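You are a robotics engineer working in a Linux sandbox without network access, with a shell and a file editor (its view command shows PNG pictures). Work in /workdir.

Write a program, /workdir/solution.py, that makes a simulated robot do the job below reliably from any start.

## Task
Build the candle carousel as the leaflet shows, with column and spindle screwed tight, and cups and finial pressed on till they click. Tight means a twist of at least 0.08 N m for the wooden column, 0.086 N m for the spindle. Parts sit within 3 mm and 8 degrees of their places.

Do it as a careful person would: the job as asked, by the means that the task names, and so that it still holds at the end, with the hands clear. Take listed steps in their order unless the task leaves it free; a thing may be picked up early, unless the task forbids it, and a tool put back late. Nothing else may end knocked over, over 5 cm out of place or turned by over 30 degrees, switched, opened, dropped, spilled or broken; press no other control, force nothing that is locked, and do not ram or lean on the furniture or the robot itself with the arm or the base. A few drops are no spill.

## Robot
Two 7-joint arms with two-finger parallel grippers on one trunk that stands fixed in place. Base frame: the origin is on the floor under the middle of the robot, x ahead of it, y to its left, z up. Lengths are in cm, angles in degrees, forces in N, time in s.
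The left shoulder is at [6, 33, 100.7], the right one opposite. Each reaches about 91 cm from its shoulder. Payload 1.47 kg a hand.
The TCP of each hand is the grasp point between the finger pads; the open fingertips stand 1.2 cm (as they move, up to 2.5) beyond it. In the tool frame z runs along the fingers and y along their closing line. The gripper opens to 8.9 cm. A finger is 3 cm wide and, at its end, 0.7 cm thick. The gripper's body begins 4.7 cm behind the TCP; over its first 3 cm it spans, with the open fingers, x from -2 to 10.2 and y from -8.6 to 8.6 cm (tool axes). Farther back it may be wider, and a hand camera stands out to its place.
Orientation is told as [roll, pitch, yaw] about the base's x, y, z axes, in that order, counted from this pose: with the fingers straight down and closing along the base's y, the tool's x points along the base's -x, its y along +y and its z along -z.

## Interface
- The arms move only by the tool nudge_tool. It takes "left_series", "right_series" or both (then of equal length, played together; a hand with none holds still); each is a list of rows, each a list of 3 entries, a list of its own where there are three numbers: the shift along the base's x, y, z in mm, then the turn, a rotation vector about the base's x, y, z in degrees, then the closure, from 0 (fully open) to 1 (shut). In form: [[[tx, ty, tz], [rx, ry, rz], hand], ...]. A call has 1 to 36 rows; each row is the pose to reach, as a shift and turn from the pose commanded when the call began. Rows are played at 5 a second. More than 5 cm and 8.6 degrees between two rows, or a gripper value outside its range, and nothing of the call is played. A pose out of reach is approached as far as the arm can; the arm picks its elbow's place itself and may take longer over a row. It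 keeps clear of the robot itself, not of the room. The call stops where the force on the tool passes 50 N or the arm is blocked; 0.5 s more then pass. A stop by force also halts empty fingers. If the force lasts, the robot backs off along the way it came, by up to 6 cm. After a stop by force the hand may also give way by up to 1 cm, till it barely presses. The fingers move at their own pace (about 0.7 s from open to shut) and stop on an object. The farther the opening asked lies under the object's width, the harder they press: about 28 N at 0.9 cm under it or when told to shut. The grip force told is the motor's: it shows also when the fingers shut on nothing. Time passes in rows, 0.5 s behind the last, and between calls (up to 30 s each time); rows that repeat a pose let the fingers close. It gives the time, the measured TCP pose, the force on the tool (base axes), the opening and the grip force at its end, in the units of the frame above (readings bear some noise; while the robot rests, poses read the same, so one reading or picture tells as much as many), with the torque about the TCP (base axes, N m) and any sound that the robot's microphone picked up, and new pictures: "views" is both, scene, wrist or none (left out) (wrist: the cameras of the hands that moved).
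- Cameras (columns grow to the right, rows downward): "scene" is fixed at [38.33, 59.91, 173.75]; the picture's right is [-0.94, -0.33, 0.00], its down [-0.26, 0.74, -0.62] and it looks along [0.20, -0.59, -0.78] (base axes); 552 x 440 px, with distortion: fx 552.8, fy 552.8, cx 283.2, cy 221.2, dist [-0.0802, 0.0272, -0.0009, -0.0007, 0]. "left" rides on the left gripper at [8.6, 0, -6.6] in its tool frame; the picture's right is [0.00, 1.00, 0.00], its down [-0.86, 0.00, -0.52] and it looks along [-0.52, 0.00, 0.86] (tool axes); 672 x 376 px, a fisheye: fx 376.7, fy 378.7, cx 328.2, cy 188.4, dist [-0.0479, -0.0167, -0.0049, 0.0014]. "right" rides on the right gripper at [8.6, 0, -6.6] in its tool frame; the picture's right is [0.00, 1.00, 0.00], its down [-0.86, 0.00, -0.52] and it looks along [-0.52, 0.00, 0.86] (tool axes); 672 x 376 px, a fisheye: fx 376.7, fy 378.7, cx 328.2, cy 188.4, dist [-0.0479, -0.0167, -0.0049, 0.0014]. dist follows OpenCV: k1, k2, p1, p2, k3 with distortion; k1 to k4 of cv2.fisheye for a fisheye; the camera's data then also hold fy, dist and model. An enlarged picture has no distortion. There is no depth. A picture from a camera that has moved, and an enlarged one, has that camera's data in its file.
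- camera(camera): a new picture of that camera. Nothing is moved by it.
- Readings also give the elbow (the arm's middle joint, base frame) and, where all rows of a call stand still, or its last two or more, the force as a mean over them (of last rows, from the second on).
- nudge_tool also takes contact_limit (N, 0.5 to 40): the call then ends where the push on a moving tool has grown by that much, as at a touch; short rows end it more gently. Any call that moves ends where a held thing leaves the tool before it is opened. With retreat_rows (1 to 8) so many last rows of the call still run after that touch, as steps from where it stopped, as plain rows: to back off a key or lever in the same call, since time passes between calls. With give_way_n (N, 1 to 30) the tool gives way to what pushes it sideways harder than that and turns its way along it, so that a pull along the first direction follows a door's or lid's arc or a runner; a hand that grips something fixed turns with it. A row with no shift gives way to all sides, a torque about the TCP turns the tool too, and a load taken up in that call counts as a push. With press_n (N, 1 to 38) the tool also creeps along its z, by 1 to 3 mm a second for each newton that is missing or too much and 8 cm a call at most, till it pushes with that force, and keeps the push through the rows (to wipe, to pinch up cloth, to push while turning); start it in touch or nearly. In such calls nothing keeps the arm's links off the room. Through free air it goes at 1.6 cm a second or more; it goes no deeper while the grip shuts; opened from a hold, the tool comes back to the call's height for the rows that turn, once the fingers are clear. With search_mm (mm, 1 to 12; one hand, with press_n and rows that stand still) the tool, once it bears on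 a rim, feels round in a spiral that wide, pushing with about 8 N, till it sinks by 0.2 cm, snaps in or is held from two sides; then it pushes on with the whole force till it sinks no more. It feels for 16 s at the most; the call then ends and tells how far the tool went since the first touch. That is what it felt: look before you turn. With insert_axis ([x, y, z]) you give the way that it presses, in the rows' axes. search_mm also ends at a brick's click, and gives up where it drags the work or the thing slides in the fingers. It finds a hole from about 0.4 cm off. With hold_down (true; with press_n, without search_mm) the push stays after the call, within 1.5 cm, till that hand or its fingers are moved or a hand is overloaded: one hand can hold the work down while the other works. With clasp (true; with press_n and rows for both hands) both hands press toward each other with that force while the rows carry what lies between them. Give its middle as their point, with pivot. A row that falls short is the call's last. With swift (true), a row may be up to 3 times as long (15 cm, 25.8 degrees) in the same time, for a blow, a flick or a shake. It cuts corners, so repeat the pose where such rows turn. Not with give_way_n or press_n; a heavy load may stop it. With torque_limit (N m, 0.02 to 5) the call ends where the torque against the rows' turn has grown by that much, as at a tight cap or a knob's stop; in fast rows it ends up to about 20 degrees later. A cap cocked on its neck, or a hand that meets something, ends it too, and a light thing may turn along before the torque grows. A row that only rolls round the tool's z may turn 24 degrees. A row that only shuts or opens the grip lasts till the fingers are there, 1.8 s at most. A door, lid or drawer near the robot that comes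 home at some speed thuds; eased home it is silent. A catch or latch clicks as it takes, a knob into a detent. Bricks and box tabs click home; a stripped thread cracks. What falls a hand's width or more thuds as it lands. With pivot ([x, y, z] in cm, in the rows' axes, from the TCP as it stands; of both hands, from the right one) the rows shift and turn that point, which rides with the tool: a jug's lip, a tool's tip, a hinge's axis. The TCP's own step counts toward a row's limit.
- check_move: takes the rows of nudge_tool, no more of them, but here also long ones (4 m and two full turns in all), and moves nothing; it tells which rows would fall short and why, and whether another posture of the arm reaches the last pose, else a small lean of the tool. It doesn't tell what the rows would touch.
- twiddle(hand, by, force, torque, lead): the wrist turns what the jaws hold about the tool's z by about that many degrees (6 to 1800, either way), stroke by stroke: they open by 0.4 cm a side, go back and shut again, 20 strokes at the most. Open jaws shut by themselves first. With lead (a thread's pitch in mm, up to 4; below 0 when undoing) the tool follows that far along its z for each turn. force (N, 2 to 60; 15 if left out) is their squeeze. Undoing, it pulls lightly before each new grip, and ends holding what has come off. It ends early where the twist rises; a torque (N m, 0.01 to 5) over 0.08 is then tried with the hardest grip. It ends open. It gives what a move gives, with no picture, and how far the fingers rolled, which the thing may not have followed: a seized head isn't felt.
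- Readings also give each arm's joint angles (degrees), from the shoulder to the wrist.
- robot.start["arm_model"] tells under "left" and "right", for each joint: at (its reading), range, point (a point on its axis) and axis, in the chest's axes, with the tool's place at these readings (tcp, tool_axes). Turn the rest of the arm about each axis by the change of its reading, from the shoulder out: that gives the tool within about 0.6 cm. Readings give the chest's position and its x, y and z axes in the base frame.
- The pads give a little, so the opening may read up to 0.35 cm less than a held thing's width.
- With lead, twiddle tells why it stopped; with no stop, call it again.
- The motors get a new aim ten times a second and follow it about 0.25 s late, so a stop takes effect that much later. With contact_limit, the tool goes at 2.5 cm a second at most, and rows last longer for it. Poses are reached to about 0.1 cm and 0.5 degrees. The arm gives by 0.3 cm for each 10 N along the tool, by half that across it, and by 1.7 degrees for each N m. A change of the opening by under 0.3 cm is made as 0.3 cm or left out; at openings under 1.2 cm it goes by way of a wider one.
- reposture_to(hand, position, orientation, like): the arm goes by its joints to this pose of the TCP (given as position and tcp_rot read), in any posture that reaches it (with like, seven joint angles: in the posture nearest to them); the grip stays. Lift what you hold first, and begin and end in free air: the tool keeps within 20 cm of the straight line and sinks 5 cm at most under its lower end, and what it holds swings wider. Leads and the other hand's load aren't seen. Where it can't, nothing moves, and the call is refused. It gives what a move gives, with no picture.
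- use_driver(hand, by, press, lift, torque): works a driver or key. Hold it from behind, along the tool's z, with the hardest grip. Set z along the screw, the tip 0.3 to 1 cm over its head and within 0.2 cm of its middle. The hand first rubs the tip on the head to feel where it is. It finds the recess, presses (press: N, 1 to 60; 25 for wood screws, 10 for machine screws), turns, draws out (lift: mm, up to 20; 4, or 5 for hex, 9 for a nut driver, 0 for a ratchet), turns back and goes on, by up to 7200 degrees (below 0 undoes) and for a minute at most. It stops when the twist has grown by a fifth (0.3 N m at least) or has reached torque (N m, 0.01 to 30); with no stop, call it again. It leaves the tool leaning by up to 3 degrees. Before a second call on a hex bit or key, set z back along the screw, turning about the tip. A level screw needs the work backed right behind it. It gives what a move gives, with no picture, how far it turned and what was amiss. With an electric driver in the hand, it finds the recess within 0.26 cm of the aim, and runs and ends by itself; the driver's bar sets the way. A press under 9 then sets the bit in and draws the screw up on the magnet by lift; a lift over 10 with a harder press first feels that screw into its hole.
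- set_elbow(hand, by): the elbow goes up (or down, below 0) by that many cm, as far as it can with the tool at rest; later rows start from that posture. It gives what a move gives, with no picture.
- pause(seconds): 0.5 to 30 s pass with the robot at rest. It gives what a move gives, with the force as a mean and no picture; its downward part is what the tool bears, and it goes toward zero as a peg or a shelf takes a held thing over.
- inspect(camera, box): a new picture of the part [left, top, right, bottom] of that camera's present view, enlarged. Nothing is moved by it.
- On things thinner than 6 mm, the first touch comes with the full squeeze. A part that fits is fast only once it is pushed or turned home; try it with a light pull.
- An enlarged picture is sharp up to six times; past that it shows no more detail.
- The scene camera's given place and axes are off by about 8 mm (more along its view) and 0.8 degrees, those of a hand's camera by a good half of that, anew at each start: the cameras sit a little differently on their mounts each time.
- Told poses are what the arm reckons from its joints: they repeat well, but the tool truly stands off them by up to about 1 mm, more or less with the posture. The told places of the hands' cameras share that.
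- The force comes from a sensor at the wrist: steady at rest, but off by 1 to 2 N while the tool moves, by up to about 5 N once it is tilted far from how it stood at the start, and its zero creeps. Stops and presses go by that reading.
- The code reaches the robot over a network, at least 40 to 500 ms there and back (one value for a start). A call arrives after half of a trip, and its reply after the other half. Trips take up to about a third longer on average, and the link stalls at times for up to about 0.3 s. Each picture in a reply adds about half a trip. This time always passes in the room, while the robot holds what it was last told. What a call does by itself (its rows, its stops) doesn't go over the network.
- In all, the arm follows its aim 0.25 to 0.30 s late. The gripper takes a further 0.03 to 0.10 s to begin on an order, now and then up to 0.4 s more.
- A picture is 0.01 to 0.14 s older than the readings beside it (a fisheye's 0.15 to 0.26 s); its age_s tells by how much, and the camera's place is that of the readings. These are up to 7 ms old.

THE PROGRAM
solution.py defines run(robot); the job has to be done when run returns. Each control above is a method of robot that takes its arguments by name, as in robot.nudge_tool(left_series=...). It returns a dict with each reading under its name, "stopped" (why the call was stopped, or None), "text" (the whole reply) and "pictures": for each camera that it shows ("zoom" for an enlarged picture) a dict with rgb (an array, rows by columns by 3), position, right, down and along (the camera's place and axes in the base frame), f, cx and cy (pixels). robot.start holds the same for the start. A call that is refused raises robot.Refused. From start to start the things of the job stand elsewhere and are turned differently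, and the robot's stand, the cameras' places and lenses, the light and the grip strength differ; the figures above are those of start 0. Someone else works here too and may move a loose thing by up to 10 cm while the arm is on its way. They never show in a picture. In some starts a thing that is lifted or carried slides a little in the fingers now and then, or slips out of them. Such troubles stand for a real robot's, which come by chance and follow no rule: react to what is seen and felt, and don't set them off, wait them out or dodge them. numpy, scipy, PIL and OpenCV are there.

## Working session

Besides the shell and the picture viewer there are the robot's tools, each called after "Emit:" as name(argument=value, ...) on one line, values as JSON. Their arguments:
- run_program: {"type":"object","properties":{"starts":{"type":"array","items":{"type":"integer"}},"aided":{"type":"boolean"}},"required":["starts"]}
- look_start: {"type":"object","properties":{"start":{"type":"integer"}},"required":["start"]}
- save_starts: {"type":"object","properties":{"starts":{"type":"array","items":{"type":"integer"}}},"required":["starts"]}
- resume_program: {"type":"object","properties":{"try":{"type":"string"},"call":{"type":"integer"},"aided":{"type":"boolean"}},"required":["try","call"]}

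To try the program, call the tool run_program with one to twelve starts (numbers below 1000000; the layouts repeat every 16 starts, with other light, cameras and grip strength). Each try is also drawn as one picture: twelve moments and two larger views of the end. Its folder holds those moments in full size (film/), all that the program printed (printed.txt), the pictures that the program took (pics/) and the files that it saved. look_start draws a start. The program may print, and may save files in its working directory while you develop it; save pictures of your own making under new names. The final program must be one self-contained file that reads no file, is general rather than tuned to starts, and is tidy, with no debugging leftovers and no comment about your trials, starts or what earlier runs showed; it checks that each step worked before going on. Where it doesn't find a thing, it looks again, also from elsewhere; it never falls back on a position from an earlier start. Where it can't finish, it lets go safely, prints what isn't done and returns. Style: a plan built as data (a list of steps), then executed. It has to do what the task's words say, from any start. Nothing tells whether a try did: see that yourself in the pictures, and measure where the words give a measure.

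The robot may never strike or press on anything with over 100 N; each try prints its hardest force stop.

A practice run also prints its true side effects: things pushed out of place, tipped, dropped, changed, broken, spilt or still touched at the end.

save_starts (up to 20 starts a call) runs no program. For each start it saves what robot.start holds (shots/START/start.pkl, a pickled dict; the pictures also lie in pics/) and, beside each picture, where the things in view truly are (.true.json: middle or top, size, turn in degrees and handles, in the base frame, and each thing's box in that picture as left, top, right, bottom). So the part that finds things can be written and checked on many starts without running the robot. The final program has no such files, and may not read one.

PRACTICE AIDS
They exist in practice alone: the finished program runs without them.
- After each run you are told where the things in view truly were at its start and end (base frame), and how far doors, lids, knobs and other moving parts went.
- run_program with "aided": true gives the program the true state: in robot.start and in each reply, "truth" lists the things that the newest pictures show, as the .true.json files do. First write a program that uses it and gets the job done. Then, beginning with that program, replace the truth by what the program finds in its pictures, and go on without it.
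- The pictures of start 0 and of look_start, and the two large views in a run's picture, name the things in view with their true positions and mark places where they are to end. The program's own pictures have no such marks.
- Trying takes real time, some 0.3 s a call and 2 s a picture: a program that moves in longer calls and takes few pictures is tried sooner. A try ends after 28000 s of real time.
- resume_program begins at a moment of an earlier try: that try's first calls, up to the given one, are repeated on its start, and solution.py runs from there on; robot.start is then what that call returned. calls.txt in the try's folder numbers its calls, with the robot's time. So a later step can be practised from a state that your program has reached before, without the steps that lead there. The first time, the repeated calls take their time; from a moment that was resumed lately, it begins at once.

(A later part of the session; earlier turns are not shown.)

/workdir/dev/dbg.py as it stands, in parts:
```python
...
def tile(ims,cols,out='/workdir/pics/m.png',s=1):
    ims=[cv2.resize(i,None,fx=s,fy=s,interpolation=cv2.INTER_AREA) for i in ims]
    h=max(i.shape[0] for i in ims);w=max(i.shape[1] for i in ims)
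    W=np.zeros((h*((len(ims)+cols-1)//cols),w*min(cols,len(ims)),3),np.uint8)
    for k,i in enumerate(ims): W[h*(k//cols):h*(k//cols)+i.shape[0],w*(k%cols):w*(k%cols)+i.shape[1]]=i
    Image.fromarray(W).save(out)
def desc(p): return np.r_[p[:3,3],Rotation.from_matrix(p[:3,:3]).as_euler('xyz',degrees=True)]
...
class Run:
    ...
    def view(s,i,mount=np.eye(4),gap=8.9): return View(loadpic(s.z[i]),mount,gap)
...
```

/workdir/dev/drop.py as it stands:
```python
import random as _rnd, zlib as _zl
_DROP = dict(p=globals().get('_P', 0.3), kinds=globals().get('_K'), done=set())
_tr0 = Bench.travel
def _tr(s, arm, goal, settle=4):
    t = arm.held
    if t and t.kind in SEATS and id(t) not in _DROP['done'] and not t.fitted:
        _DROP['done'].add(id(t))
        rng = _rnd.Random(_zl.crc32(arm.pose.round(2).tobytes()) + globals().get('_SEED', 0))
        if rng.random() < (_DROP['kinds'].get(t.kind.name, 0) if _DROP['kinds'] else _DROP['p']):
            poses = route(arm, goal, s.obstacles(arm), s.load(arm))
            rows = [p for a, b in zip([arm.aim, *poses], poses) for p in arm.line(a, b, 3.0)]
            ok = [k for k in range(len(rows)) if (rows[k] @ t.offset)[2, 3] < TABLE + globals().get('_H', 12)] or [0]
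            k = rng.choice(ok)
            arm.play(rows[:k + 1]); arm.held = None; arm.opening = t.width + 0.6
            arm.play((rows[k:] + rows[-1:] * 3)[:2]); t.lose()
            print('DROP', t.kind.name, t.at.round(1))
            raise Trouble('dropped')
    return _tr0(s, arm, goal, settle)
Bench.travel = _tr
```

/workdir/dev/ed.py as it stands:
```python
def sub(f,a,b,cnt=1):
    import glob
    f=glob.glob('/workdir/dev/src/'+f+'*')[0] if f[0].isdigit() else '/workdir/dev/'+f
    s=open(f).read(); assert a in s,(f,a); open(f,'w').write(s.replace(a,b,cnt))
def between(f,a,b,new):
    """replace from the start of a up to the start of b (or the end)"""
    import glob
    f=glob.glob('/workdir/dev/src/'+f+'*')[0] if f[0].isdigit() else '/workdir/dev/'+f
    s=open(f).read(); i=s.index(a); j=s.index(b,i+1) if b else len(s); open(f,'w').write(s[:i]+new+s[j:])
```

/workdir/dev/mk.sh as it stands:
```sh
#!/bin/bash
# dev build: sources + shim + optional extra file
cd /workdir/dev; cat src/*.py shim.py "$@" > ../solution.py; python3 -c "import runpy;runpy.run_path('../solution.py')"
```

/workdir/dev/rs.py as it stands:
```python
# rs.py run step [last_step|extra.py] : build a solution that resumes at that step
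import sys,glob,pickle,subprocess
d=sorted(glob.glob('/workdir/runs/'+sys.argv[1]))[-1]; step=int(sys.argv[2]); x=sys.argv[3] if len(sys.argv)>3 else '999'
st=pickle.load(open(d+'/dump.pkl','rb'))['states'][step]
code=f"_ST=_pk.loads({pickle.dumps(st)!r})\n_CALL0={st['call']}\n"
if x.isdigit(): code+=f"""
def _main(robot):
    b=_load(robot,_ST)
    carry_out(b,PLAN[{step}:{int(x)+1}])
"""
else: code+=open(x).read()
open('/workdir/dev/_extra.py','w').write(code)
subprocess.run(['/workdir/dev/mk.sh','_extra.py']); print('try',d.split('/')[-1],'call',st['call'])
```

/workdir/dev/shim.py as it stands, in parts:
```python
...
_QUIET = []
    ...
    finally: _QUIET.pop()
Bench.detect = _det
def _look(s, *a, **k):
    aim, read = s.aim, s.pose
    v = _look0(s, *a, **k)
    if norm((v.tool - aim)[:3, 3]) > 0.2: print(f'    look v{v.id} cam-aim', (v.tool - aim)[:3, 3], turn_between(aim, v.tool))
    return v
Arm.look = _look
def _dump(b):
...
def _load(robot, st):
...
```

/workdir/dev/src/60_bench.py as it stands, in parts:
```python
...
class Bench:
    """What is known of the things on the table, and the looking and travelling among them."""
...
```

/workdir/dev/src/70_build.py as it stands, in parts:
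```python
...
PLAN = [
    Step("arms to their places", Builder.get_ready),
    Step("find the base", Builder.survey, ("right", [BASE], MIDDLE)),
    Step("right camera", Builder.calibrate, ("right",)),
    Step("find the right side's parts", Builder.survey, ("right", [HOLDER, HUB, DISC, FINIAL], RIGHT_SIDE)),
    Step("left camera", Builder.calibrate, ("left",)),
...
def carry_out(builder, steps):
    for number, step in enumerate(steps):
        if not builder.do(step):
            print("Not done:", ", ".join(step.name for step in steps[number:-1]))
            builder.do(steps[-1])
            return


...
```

```bash
cd /workdir && ./sm '020_*'; ./lg 020_start23 '== step 12' 200 | head -60
```

```text
##### 020_start23
12 cup 2 #118: 3.85 (315,10) LEFT cup 2: the cup has slipped out of the left hand search [([53.6,1.8,77.2],2,0.8),([53.7,1.8,77.3],2,0.79),([53.5,1.8,76.6],27,0.61),([53.7,1.8,77.2],26,0.53)] closer [([53.7,1.8,77.4],0,0.97),([53.7,1.8,77.4],0,0.97),([53.5,1.7,76.6],27,0.36),([53.7,2.1,76.8],29,0.35)] 4.79 (315,0) lo 0.96 lo 0.81 up 0.81 fe 0.62 <snap> pressed 17 ck [-0.1 0.18 -0.11] 1.3 0.92
13 cup 3 #157: 3.53 (150,0) lo 0.8 lo 0.8 up 0.82 fe 0.44 <snap> pressed 17 ck [0.01 0.01 -0.15] 0.9 0.94
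== end real 130 cpu 8 pics 15
== step 12 cup 2 call 118 real 0 cpu 0
 plan cup 3.85 (315,10)
 #119 nudge left_se=19 t 281.5 [68.43,11.71,83.37] [0.1,9.9,50.5] F [-0.3,0.4,0.0] T [-0.07,-0.05,0.0] g 4.49 q [-6,56,38,65,-23,72,-102]
 fit0 v[0] cup [68.41 11.67 75.12] d [0.06 -0.01 -0.08] [0.2 -0.1 -0.] q 0.99 seen 1.00 
 #121 nudge left_se=1 t 282.9 [68.41,11.68,83.27] [0.1,9.9,50.0] F [-0.2,0.3,0.0] T [-0.06,-0.04,0.0] g 3.32 q [-6,56,38,65,-23,72,-102]
 #122 nudge left_se=8 contact=6 t 285.3 [68.4,11.71,79.3] [0.1,9.9,50.1] F [-0.1,-0.2,-0.3] T [0.01,-0.02,0.0] g 3.28 q [-6,59,37,66,-24,67,-102]
 #123 nudge left_se=2 t 286.6 [68.39,11.71,79.29] [0.1,9.9,50.0] F [-0.3,0.0,-0.3] T [0.0,-0.03,0.0] g 2.04 q [-6,59,37,66,-24,67,-102]
 #124 nudge left_se=5 t 288.4 [68.37,11.72,81.75] [0.1,9.9,50.0] F [-0.6,0.3,-1.2] T [-0.07,-0.08,0.01] g 2.04 q [-6,57,38,66,-23,70,-102]
 #125 nudge left_se=19 t 292.2 [53.66,2.01,81.84] [0.1,10.1,143.7] F [-0.4,0.1,-0.5] T [-0.04,-0.08,0.0] g 0.0 stopped in row 17 (left hand): the held thing left the tool; the commanded pose is now th
cup 2: the cup has slipped out of the left hand
 #126 nudge left_se=20 t 297.6 [55.0,-2.54,100.62] [0.2,20.0,144.0] F [-0.5,0.0,-0.3] T [-0.03,-0.09,0.02] g 8.87 q [11,12,27,104,-8,46,5]
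 #128 nudge left_se=15 t 301.8 [54.8,9.05,100.61] [-0.1,20.1,153.9] F [-0.5,-0.1,-0.3] T [-0.02,-0.08,0.02] g 8.87 q [4,-1,22,118,0,42,0]
 fit1 v[1,2] cup [53.61 1.82 75.9] d [-0.1 -0.13 -1.79] [0.5 2. 0.] q 0.79 seen 1.00 
 fit2 v[1,2] cup [53.6 1.82 75.8] d [-0.11 -0.13 0.31] [0.4 1.6 -0.] q 0.80 seen 1.00 
 fit3 v[2,1] cup [52.8 1.51 73.19] d [-0.95 -0.31 -0.09] [1.5 6. 0.] q 0.54 seen 0.67 
 fit4 v[1,2] cup [53.15 1.25 75.33] d [0.12 0.27 0.2] [2.5 -14.9 0.] q 0.61 seen 0.93 
 fit5 v[1,2] cup [54.64 2.5 75.22] d [-0.12 -0.2 -0.16] [-2.2 -3.1 0.] q 0.42 seen 0.98 
 fit6 v[2,1] cup [54.18 0.74 75.26] d [-0.1 0.13 -0.1] [0.4 -1.7 0.] q 0.43 seen 0.99 
 fit7 v[2,1] cup [54.09 2.9 75.06] d [-0.03 -0.28 -0.29] [-0.3 -3.8 -0.] q 0.48 seen 0.95 
 fit8 v[2,1] cup [52.9 3.09 75.4] d [-0.57 -0.06 -0.32] [0.3 -11.4 0.] q 0.40 seen 1.00 
 fit9 v[2,1] cup [53.33 1.26 75.26] d [0.35 0.42 0.31] [7.6 -20.1 0.] q 0.52 seen 1.00 
 fit10 v[1,2] cup [52.49 1.61 75.68] d [-0.5 0.19 0.11] [3.6 3.5 0.] q 0.42 seen 0.97 
 fit11 v[2,1] cup [53.12 1.97 75.93] d [-0.23 -0.13 0.7] [-7.1 -17.1 0.] q 0.53 seen 1.00 
 fit12 v[2,1] cup [53.36 2.63 75.81] d [-0.31 -0.39 0.46] [-9.1 4.7 0.] q 0.44 seen 0.98 
 fit13 v[2,1] cup [54.88 1.46 75.27] d [-0.17 -0.02 -0.14] [1.1 -1.2 0.] q 0.44 seen 1.00 
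 fit14 v[1,2] cup [54. 3.26 76.87] d [0.34 0.16 0.08] [4.5 5.3 0.] q 0.44 seen 0.88 
 fit15 v[2,1] cup [54.38 1.08 77.6] d [-0.43 -0.15 -0.05] [1.3 2.7 -0.] q 0.42 seen 1.00 
 fit16 v[1,2] cup [51.47 2.04 77.83] d [-0.31 -0.18 -0.77] [-0.2 -0.6 -0.] q 0.44 seen 1.00 
 fit17 v[2,1] cup [52.09 1.39 78.01] d [-0.74 -0.04 -0.34] [0.3 -1.3 0.] q 0.37 seen 1.00 
 fit18 v[2,1] cup [55.26 1.4 77.79] d [-0.39 -0.05 -0.53] [-1.5 4.2 0.] q 0.42 seen 1.00 
 fit19 v[1,2] cup [53.21 3.71 77.54] d [-0.08 0.16 -0.58] [0.6 2.4 0.] q 0.44 seen 1.00 
 fit20 v[2,1] cup [53.18 0.73 77.18] d [-0.07 0.04 0.18] [-3.5 8.8 -0.] q 0.42 seen 0.89 
 fit21 v[1,2] cup [54.49 2.66 77.47] d [-0.29 0.23 -0.05] [0.2 -2.3 0.] q 0.41 seen 0.93 
 fit22 v[1,2] cup [53.34 3.18 77.33] d [-0.27 0.72 0.21] [2.3 0.1 0.] q 0.42 seen 1.00 
 fit23 v[2,1] cup [53.71 0.73 76.92] d [0.14 0.06 0.32] [-0.9 5.9 0.] q 0.42 seen 0.86 
 search [([53.6,1.8,77.2],2,0.8),([53.7,1.8,77.3],2,0.79),([53.5,1.8,76.6],27,0.61),([53.7,1.8,77.2],26,0.53)]
 #130 nudge left_se=18 t 309.3 [53.25,0.21,92.33] [0.0,-0.1,76.8] F [-0.5,0.3,-0.6] T [-0.07,-0.07,0.0] g 8.87 q [11,25,28,95,-13,64,-60]
 #132 nudge left_se=26 t 315.6 [54.98,2.79,92.24] [0.0,-0.2,-143.1] F [-0.2,0.5,-0.3] T [-0.08,-0.03,-0.01] g 8.87 q [26,23,6,95,-3,63,70]
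 fit24 v[3,4] cup [53.64 1.82 75.94] d [0.04 -0.01 0.14] [-0.3 -1.3 0.] q 0.97 seen 1.00 
 fit25 v[3,4] cup [53.64 1.82 75.94] d [0.03 -0.01 0.04] [-0.4 -1.7 0.] q 0.97 seen 1.00 
 fit26 v[3,4] cup [53.16 1.2 75.34] d [-0.04 -0.04 0.] [-1.2 -0.1 -0.] q 0.36 seen 1.00 
 fit27 v[3,4] cup [53.19 1.9 76.04] d [0.04 -0.04 0.14] [1.7 -7.8 0.] q 0.31 seen 1.00 
 fit28 v[3,4] cup [53.25 1.23 75.34] d [-0.06 0.08 0.05] [1.1 1.2 -0.] q 0.32 seen 1.00 
 fit29 v[4,3] cup [54.1 2.69 75.54] d [-0.15 0.11 0.49] [2.6 -8.8 -0.] q 0.35 seen 1.00 
 fit30 v[3,4] cup [54.55 3.32 76.38] d [0.51 0.52 0.06] [1.3 -0.3 0.] q 0.24 seen 0.73 
 fit31 v[3,4] cup [53.32 2.95 77.72] d [-0.55 -0.08 0.57] [-4.8 0.8 0.] q 0.26 seen 1.00 
 closer [([53.7,1.8,77.4],0,0.97),([53.7,1.8,77.4],0,0.97),([53.5,1.7,76.6],27,0.36),([53.7,2.1,76.8],29,0.35)]
 plan cup 4.79 (315,0)
 #134 nudge left_se=16 t 321.3 [53.67,1.86,83.87] [0.0,-0.1,143.9] F [-0.3,0.3,-0.2] T [-0.07,-0.04,-0.01] g 4.44 q [18,28,17,102,-10,51,4]
 fit32 v[5] cup [53.62 1.84 75.9] d [-0.02 0.02 -0.04] [0.2 0.2 -0.] q 0.96 seen 1.00 
 #136 nudge left_se=1 t 323.3 [53.67,1.86,83.87] [0.0,-0.1,143.9] F [-0.2,0.5,-0.2] T [-0.08,-0.03,0.0] g 3.25 q [18,28,17,102,-10,51,4]
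 #137 nudge left_se=8 contact=6 t 325.7 [53.72,1.83,79.9] [0.0,-0.2,143.9] F [-0.4,-0.1,-0.3] T [-0.01,-0.05,-0.01] g 3.25 q [19,32,16,103,-12,46,5]
 #138 nudge left_se=2 t 327.1 [53.69,1.83,79.85] [0.0,-0.2,143.9] F [-0.7,0.2,-0.2] T [-0.04,-0.09,-0.01] g 2.04 q [19,32,16,103,-12,46,5]
 #139 nudge left_se=5 t 328.8 [53.62,1.9,82.4] [0.0,-0.2,143.9] F [-0.3,0.2,-0.9] T [-0.04,-0.04,-0.01] g 2.04 q [18,30,17,103,-11,49,4]
 #140 nudge left_se=7 t 331.0 [53.76,1.9,81.7] [0.0,-0.1,143.9] F [-0.5,0.4,-0.6] T [-0.08,-0.07,0.0] g 2.04 q [18,30,17,103,-11,49,4]
 fit33 v[6] cup [53.87 1.8 77.86] d [0.17 -0.01 -0.14] [0. 0.7 -0.] q 0.95 seen 0.61 
 fit34 v[7,6] base [59.65 -4.87 73.86] d [-0.15 -0.08 -0.01] [0. 0. 1.] q 0.72 seen 0.16 
 #143 nudge left_se=6 t 333.9 [55.04,0.59,81.47] [0.0,-0.7,144.9] F [-0.7,0.0,-0.5] T [-0.02,-0.11,0.0] g 2.04 q [20,34,16,97,-12,51,6]
 #144 nudge left_se=1 t 335.0 [55.12,0.5,81.53] [0.0,-0.7,144.9] F [-0.7,0.1,-0.5] T [-0.04,-0.1,-0.01] g 2.04 q [20,34,16,97,-12,51,6]
 #145 nudge left_se=17 contact=3 t 338.3 [55.13,0.42,79.66] [0.0,-0.6,144.9] F [-0.5,-0.7,0.2] T [-0.06,-0.1,-0.01] g 2.04 stopped in row 13 (left touch q [20,36,16,97,-12,49,6]
```

```bash
cd /workdir/dev && cat > rd.sh <<'E'
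#!/bin/bash
# rd.sh RUN STEP LAST P SEED H : resume with simulated drops
cd /workdir/dev
( echo "_P=$4; _SEED=$5; _H=${6:-12}"; cat drop.py; echo "def _main(robot):
    b=_load(robot,_ST)
    carry_out(b,PLAN[$2:$3+1]+PLAN[-1:])" ) > _drop.py
python3 rs.py $1 $2 _drop.py
E
chmod +x rd.sh; python3 - <<'E'
from ed import *
sub('shim.py','Bench.detect = _det','''Bench.detect = _det
_w0 = Bench.weigh
def _w(s, *a, **k):
    _QUIET.append(1)
    try: return _w0(s, *a, **k)
    finally: _QUIET.pop()
Bench.weigh = _w''')
E
./rd.sh 019_start22 17 19 1 0
```

```text
try 019_start22 call 243
```

Emit:
resume_program(try="019_start22", call=243)

```text
start 22: the program ran to its end; ended at 1088 s after 136 calls; force stops 0; side effects: none; picture: runs/021_start22/film.png
truly, at the start (base frame, cm): carousel base middle [73.6, -8.4, 75.6], turned -89.0 degrees; slim candle middle [75.8, 13.8, 78.4], turned -77.0 degrees; wooden tree middle [54.9, 2.7, 77.2], turned -71.0 degrees; slim candle middle [74.7, 18.7, 78.4], turned -77.0 degrees; wooden tree middle [61.5, 7.7, 77.2], turned -91.0 degrees; slim candle middle [73.6, 23.6, 78.4], turned -77.0 degrees; wooden tree middle [59.7, 17.7, 77.2], turned -93.0 degrees; scalloped disc middle [77.9, -37.6, 74.4], turned -79.0 degrees; vane hub middle [78.2, -25.5, 75.7], turned -78.0 degrees; vane middle [55.5, -41.8, 76.6], turned -91.0 degrees; vane middle [61.0, -41.9, 76.6], turned -91.0 degrees; vane middle [66.5, -42.0, 76.6], turned -91.0 degrees; vane middle [55.7, -30.2, 76.6], turned 89.0 degrees; vane middle [61.2, -30.3, 76.6], turned 89.0 degrees; vane middle [66.7, -30.4, 76.6], turned 89.0 degrees; candle cup middle [70.5, 12.7, 76.6], turned -77.0 degrees
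truly, at the end (base frame, cm): carousel base middle [60.0, -2.6, 75.6], turned -63.0 degrees; slim candle middle [54.1, 1.1, 80.1], turned -176.0 degrees; wooden tree middle [60.3, 2.9, 78.4], turned -58.0 degrees; slim candle middle [63.2, 10.8, 74.7], turned 166.0 degrees; wooden tree middle [55.0, -5.2, 78.4], turned -92.0 degrees; slim candle middle [66.2, 0.6, 80.1], turned 177.0 degrees; wooden tree middle [64.7, -5.7, 78.4], turned -112.0 degrees; scalloped disc middle [60.0, -2.6, 84.5], turned -11.0 degrees; vane hub middle [78.2, -25.5, 75.7], turned -78.0 degrees; vane middle [55.5, -41.8, 76.6], turned -91.0 degrees; vane middle [61.0, -41.9, 76.6], turned -91.0 degrees; vane middle [66.5, -42.0, 76.6], turned -91.0 degrees; vane middle [55.7, -30.2, 76.6], turned 89.0 degrees; vane middle [61.2, -30.3, 76.6], turned 89.0 degrees; vane middle [66.7, -30.4, 76.6], turned 89.0 degrees; candle cup middle [66.2, 0.6, 76.4], turned 177.0 degrees
```

```bash
cd /workdir && ./sm '021_*'; cd dev; python3 -c "
from dbg import *
r=Run('021_*')
n=len(r.z)
tile([r.view(i).rgb for i in (n-4,n-2,n-1)],3,s=.7)"
```

```text
##### 021_start22
17 candle 1 #243: 4.02 (60,10) DROP candle [68. 3.3 79.1] candle 1: dropped search [([73.3,23.1,79.3],3,0.81),([74.3,18.3,79.4],4,0.71),([68.6,3.9,78.8],1,0.59),([68.6,3.9,78.6],1,0.57)] closer [([73.7,23.4,79.0],1,0.7),([74.8,18.4,78.8],4,0.52)] 2.42 (345,5) lo 1.25 lo 1.26 up 1.36 fe -0.03 ck [0.09 0.12 -0.17] 2.1 0.8
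18 candle 2 #277: 4.55 (60,5) DROP candle [67.9 13.1 77.8] candle 2: dropped search [([68.8,4.2,78.8],2,0.5),([63.4,10.3,75.7],88,0.5),([64.0,10.3,75.7],90,0.49),([65.0,12.6,79.0],7,0.47)] closer [([68.6,4.1,78.1],0,0.75),([63.1,10.2,75.0],84,0.52),([63.6,11.0,75.9],95,0.42),([64.0,9.5,78.6],14,0.38)] 4.42 (30,5) lo 0.07 ck [-0.02 0. 0.04] 0.9 0.9
19 candle 3 #308: 4.09 (75,10) candle 3: the candle is not where it was 4.09 (75,10) candle 3: the candle is not where it was search [([63.8,10.5,75.8],86,0.58),([66.1,13.7,79.1],17,0.53),([65.3,7.5,79.3],25,0.46),([64.4,10.8,75.8],90,0.45)] closer [([63.3,10.5,75.2],77,0.49),([63.9,10.5,75.4],93,0.38)] search [([63.2,10.4,74.6],88,0.59),([63.4,10.7,75.7],91,0.41),([67.1,1.1,79.2],4,0.31)] closer [([63.2,10.4,74.7],88,0.86),([63.4,10.9,75.1],83,0.44)] tumble ('right',88,np.float64(88.42622414964745),5,5,[58,17],0) candle 3: the candle did not come between the fingers search [([63.3,10.4,74.5],89,0.68),([63.3,10.4,74.7],90,0.68),([63.3,10.4,75.3],95,0.52),([63.0,7.9,79.0],6,0.41)] closer [([63.2,10.4,74.7],89,0.79),([63.2,10.4,74.7],89,0.78),([63.1,10.3,74.7],94,0.53)] tumble ('right',89,np.float64(89.10824713279875),5,5,[58,-19],0) candle 3: the candle did not come between the fingers search [([63.3,10.4,74.5],89,0.7),([63.3,10.4,74.6],89,0.68),([63.2,10.8,75.0],101,0.52),([64.1,11.9,78.9],0,0.44)] closer [([63.2,10.4,74.6],89,0.79),([63.2,10.4,74.6],89,0.79),([63.5,9.9,78.4],9,0.31)] tumble ('right',89,np.float64(89.02562250774547),5,5,[58,-19],0) candle 3: the candle did not come between the fingers Not done: candle 3
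28 hands clear #376:
== end real 259 cpu 22 pics 41
```

View /workdir/pics/m.png

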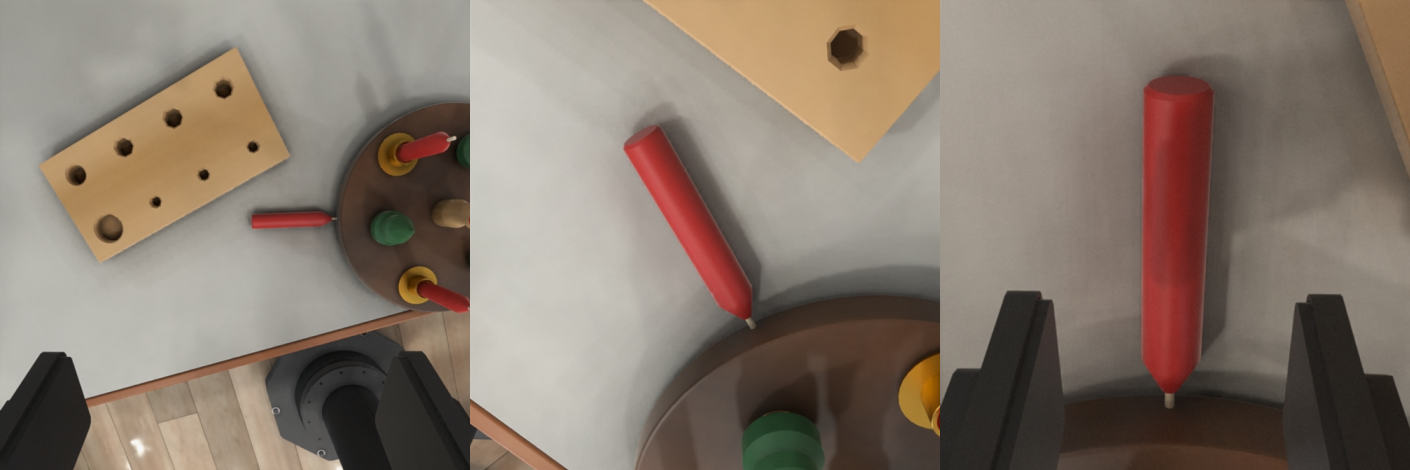

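```bash
cd /workdir && ./lg 021_start22 'tumble' 260 | head -9; ./lg 021_start22 '== step 17' 200 | head -18;  cd dev; python3 -c "
from dbg import *
r=Run('021_*')
F=r.d['fits']
ks=[k for k,f in enumerate(F) if f['out'][1]>0.55 and len(f['views'])>1 and f['bodies'][0][0]=='candle']
for k in ks[:14]: print(k,[v[0] for v in F[k]['views']],desc(F[k]['out'][0]),F[k]['out'][1:],[(n,p[:3,3].round(1).tolist()) for n,p in F[k]['screens'] if n=='candle'])
"
```

```text
 tumble ('right',88,np.float64(88.42622414964745),5,5,[58,17],0)
 #331 nudge left_se=26 t 944.7 [58.75,44.26,103.7] [0.0,0.3,-168.1] F [0.1,-0.1,-0.2] T [0.02,0.01,-0.01] g 8.89 q [1,12,-15,91,3,77,-2]
 #332 nudge right_s=36 t 952.9 [62.45,2.21,96.57] [0.0,4.2,-116.1] F [-0.8,-0.9,0.5] T [0.15,-0.1,-0.03] g 3.86 q [22,39,15,64,-7,74,-29]
 #333 nudge right_s=14 t 956.2 [63.13,10.39,80.79] [0.0,4.8,-103.0] F [-0.4,-0.5,1.1] T [0.09,-0.05,-0.02] g 3.86 q [29,61,16,52,-11,64,-36]
 fit75 v[30] candle [64.16 14.43 74.47] d [0.06 -0.07 -0.1] [0.5 -0.2 -1.5] q 0.82 seen 0.94 
 #335 nudge right_s=1 t 957.8 [63.14,10.22,80.65] [0.2,5.9,-104.2] F [-0.4,-0.3,0.5] T [0.06,-0.05,-0.02] g 2.69 q [28,59,16,56,-11,62,-35]
 #336 nudge right_s=8 contact=6 t 959.9 [64.32,10.91,80.69] [2.4,8.0,-104.0] F [-0.4,-0.7,0.7] T [0.1,-0.05,-0.02] g 2.69 the right forearm leant on something,up to 56 N hardest press of base,trunk or arm so far: 56 N stops so far: 1 stopped in row 8 (right ha
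 #337 nudge right_s=2 t 960.8 [64.32,10.9,80.68] [2.4,8.0,-104.0] F [-0.5,-0.7,0.8] T [0.1,-0.06,-0.02] g 2.69 the right forearm leant on something,up to 5 N hardest press of base,trunk or arm so far: 56 N stops so far: 1 q [28,60,15,56,-12,58,-35]
 #338 nudge right_s=4 t 962.2 [63.1,10.22,80.47] [-0.1,5.5,-104.4] F [-0.6,-0.5,0.4] T [0.08,-0.08,-0.02] g 2.69 the right forearm leant on something,up to 5 N hardest press of base,trunk or arm so far: 56 N stops so far: 1 q [28,60,16,55,-11,62,-35]
== step 17 candle 1 call 243 real 0 cpu 1
 plan candle 4.02 (60,10)
 #244 nudge left_se=28 t 749.1 [75.9,13.95,86.01] [-0.1,10.0,163.9] F [0.3,0.1,0.1] T [-0.02,0.05,-0.02] g 3.86 q [14,51,2,62,-2,57,0]
 fit0 v[0] candle [75.82 13.72 74.59] d [-0.12 -0.23 -0.01] [0.3 -0.1 0.] q 0.90 seen 0.78 
 #246 nudge left_se=1 t 750.7 [75.67,13.68,85.83] [-0.1,10.0,163.9] F [0.2,0.2,0.4] T [-0.03,0.04,-0.02] g 2.69 q [14,51,2,62,-2,57,0]
 #247 nudge left_se=8 contact=6 t 752.9 [75.69,13.64,81.8] [-0.1,10.0,163.9] F [0.3,0.0,0.7] T [-0.02,0.06,-0.02] g 2.69 q [14,53,2,64,-2,52,0]
 #248 nudge left_se=2 t 754.2 [75.72,13.67,81.84] [-0.2,10.0,163.4] F [0.6,0.9,0.4] T [0.0,0.02,-0.02] g 1.4 q [14,53,2,64,-2,52,0]
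 #249 nudge left_se=5 t 755.8 [75.68,13.65,84.37] [-0.1,10.0,163.4] F [0.5,0.0,0.0] T [0.0,0.07,-0.01] g 1.4 q [14,52,2,63,-2,55,0]
 #250 nudge left_se=12 t 758.9 [68.6,4.16,86.22] [-0.1,9.7,81.7] F [0.3,-0.3,-0.1] T [0.02,0.04,-0.02] g 1.4 q [9,51,23,63,-9,66,-72]
 #251 nudge left_se=2 t 760.1 [67.97,3.33,86.37] [-0.2,9.8,74.0] F [0.2,-0.1,0.1] T [0.03,0.02,-0.02] g 1.95 q [9,52,24,61,-10,68,-78]
DROP candle [68. 3.3 79.1]
candle 1: dropped
 #252 nudge left_se=21 t 765.5 [66.1,-1.67,104.58] [0.0,19.9,150.0] F [0.5,0.0,0.3] T [0.0,0.1,-0.02] g 8.85 q [22,29,11,72,-6,60,3]
 #254 nudge left_se=16 t 769.4 [65.62,10.16,100.66] [-0.1,19.9,159.0] F [0.5,0.1,0.2] T [-0.01,0.09,-0.02] g 8.85 q [14,17,8,95,-3,48,2]
 search [([73.3,23.1,79.3],3,0.81),([74.3,18.3,79.4],4,0.71),([68.6,3.9,78.8],1,0.59),([68.6,3.9,78.6],1,0.57)]
 #256 nudge left_se=18 t 775.7 [73.08,21.56,94.34] [-1.9,0.6,101.6] F [0.2,-0.1,0.1] T [0.0,0.02,0.0] g 8.85 q [3,46,12,56,-9,77,-65]
 #258 nudge left_se=26 t 781.6 [73.51,24.66,94.34] [1.8,0.4,-118.3] F [0.1,0.2,0.2] T [-0.04,0.01,-0.01] g 8.85 q [12,46,-10,55,8,78,65]
 closer [([73.7,23.4,79.0],1,0.7),([74.8,18.4,78.8],4,0.52)]
3 [2, 1] [  68.593    3.991   74.455   -0.465    0.445 -165.967] (np.float64(0.5714515135389308), np.float64(1.0)) [('candle', [74.8, 18.8, 74.6]), ('candle', [73.6, 23.7, 74.6])]
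4 [1, 2] [68.602  4.022 74.665  1.164 -0.375 -0.004] (np.float64(0.5896995489966156), np.float64(1.0)) [('candle', [74.8, 18.8, 74.6]), ('candle', [73.6, 23.7, 74.6])]
5 [2, 1] [73.224 22.85  75.107 -3.43   0.628 -0.019] (np.float64(0.8120595848284706), np.float64(0.8012422360248447)) [('candle', [74.8, 18.8, 74.6]), ('candle', [73.6, 23.7, 74.6])]
7 [2, 1] [74.189 18.069 75.226 -3.105  1.877 -0.051] (np.float64(0.7088831947165452), np.float64(0.7974683544303798)) [('candle', [74.8, 18.8, 74.6]), ('candle', [73.6, 23.7, 74.6])]
16 [3, 4] [73.679 23.421 74.821  0.387 -0.473  0.01 ] (np.float64(0.6991908135150386), np.float64(0.7448559670781894)) [('candle', [74.8, 18.8, 74.6]), ('candle', [73.6, 23.7, 74.6])]
39 [13, 14] [68.614  4.148 73.964  0.202  0.133  0.003] (np.float64(0.7501934423460408), np.float64(1.0)) [('candle', [66.2, 0.5, 76.4]), ('candle', [73.6, 23.7, 74.6])]
56 [23, 24] [  64.844   14.562   75.556   -0.528   86.392 -104.472] (np.float64(0.576848156174546), np.float64(1.0)) [('candle', [66.3, 0.8, 76.4]), ('candle', [54.2, 1.1, 76.4])]
68 [26, 23, 25] [  64.091   14.484   74.523   -1.093   88.274 -103.907] (np.float64(0.5932600441040149), np.float64(0.9393939393939394)) [('candle', [66.3, 0.8, 76.4]), ('candle', [54.2, 1.1, 76.4])]
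72 [29, 28] [  64.098   14.5     74.572   -1.19    88.426 -104.012] (np.float64(0.8649105445937493), np.float64(0.9397849462365592)) [('candle', [66.3, 0.8, 76.4]), ('candle', [54.2, 1.1, 76.4])]
76 [32, 31] [  64.205   14.456   74.448   -1.187   88.786 -104.113] (np.float64(0.680858916722794), np.float64(0.9432048681541582)) [('candle', [66.3, 0.8, 76.4]), ('candle', [54.2, 1.1, 76.4])]
77 [32, 31] [  64.241   14.444   74.72    -0.869   89.897 -104.131] (np.float64(0.6767268070469197), np.float64(0.9432048681541582)) [('candle', [66.3, 0.8, 76.4]), ('candle', [54.2, 1.1, 76.4])]
81 [34, 33] [  64.089   14.479   74.607   -1.707   89.101 -104.546] (np.float64(0.7818132962287101), np.float64(0.9393939393939394)) [('candle', [66.3, 0.8, 76.4]), ('candle', [54.2, 1.1, 76.4])]
82 [34, 33] [  64.09    14.478   74.609   -0.335   89.108 -103.176] (np.float64(0.7850479492085883), np.float64(0.9393939393939394)) [('candle', [66.3, 0.8, 76.4]), ('candle', [54.2, 1.1, 76.4])]
87 [37, 36] [  64.189   14.447   74.412   -0.386   88.927 -103.28 ] (np.float64(0.7037279855486294), np.float64(0.9435483870967742)) [('candle', [66.3, 0.8, 76.4]), ('candle', [54.2, 1.1, 76.4])]
```

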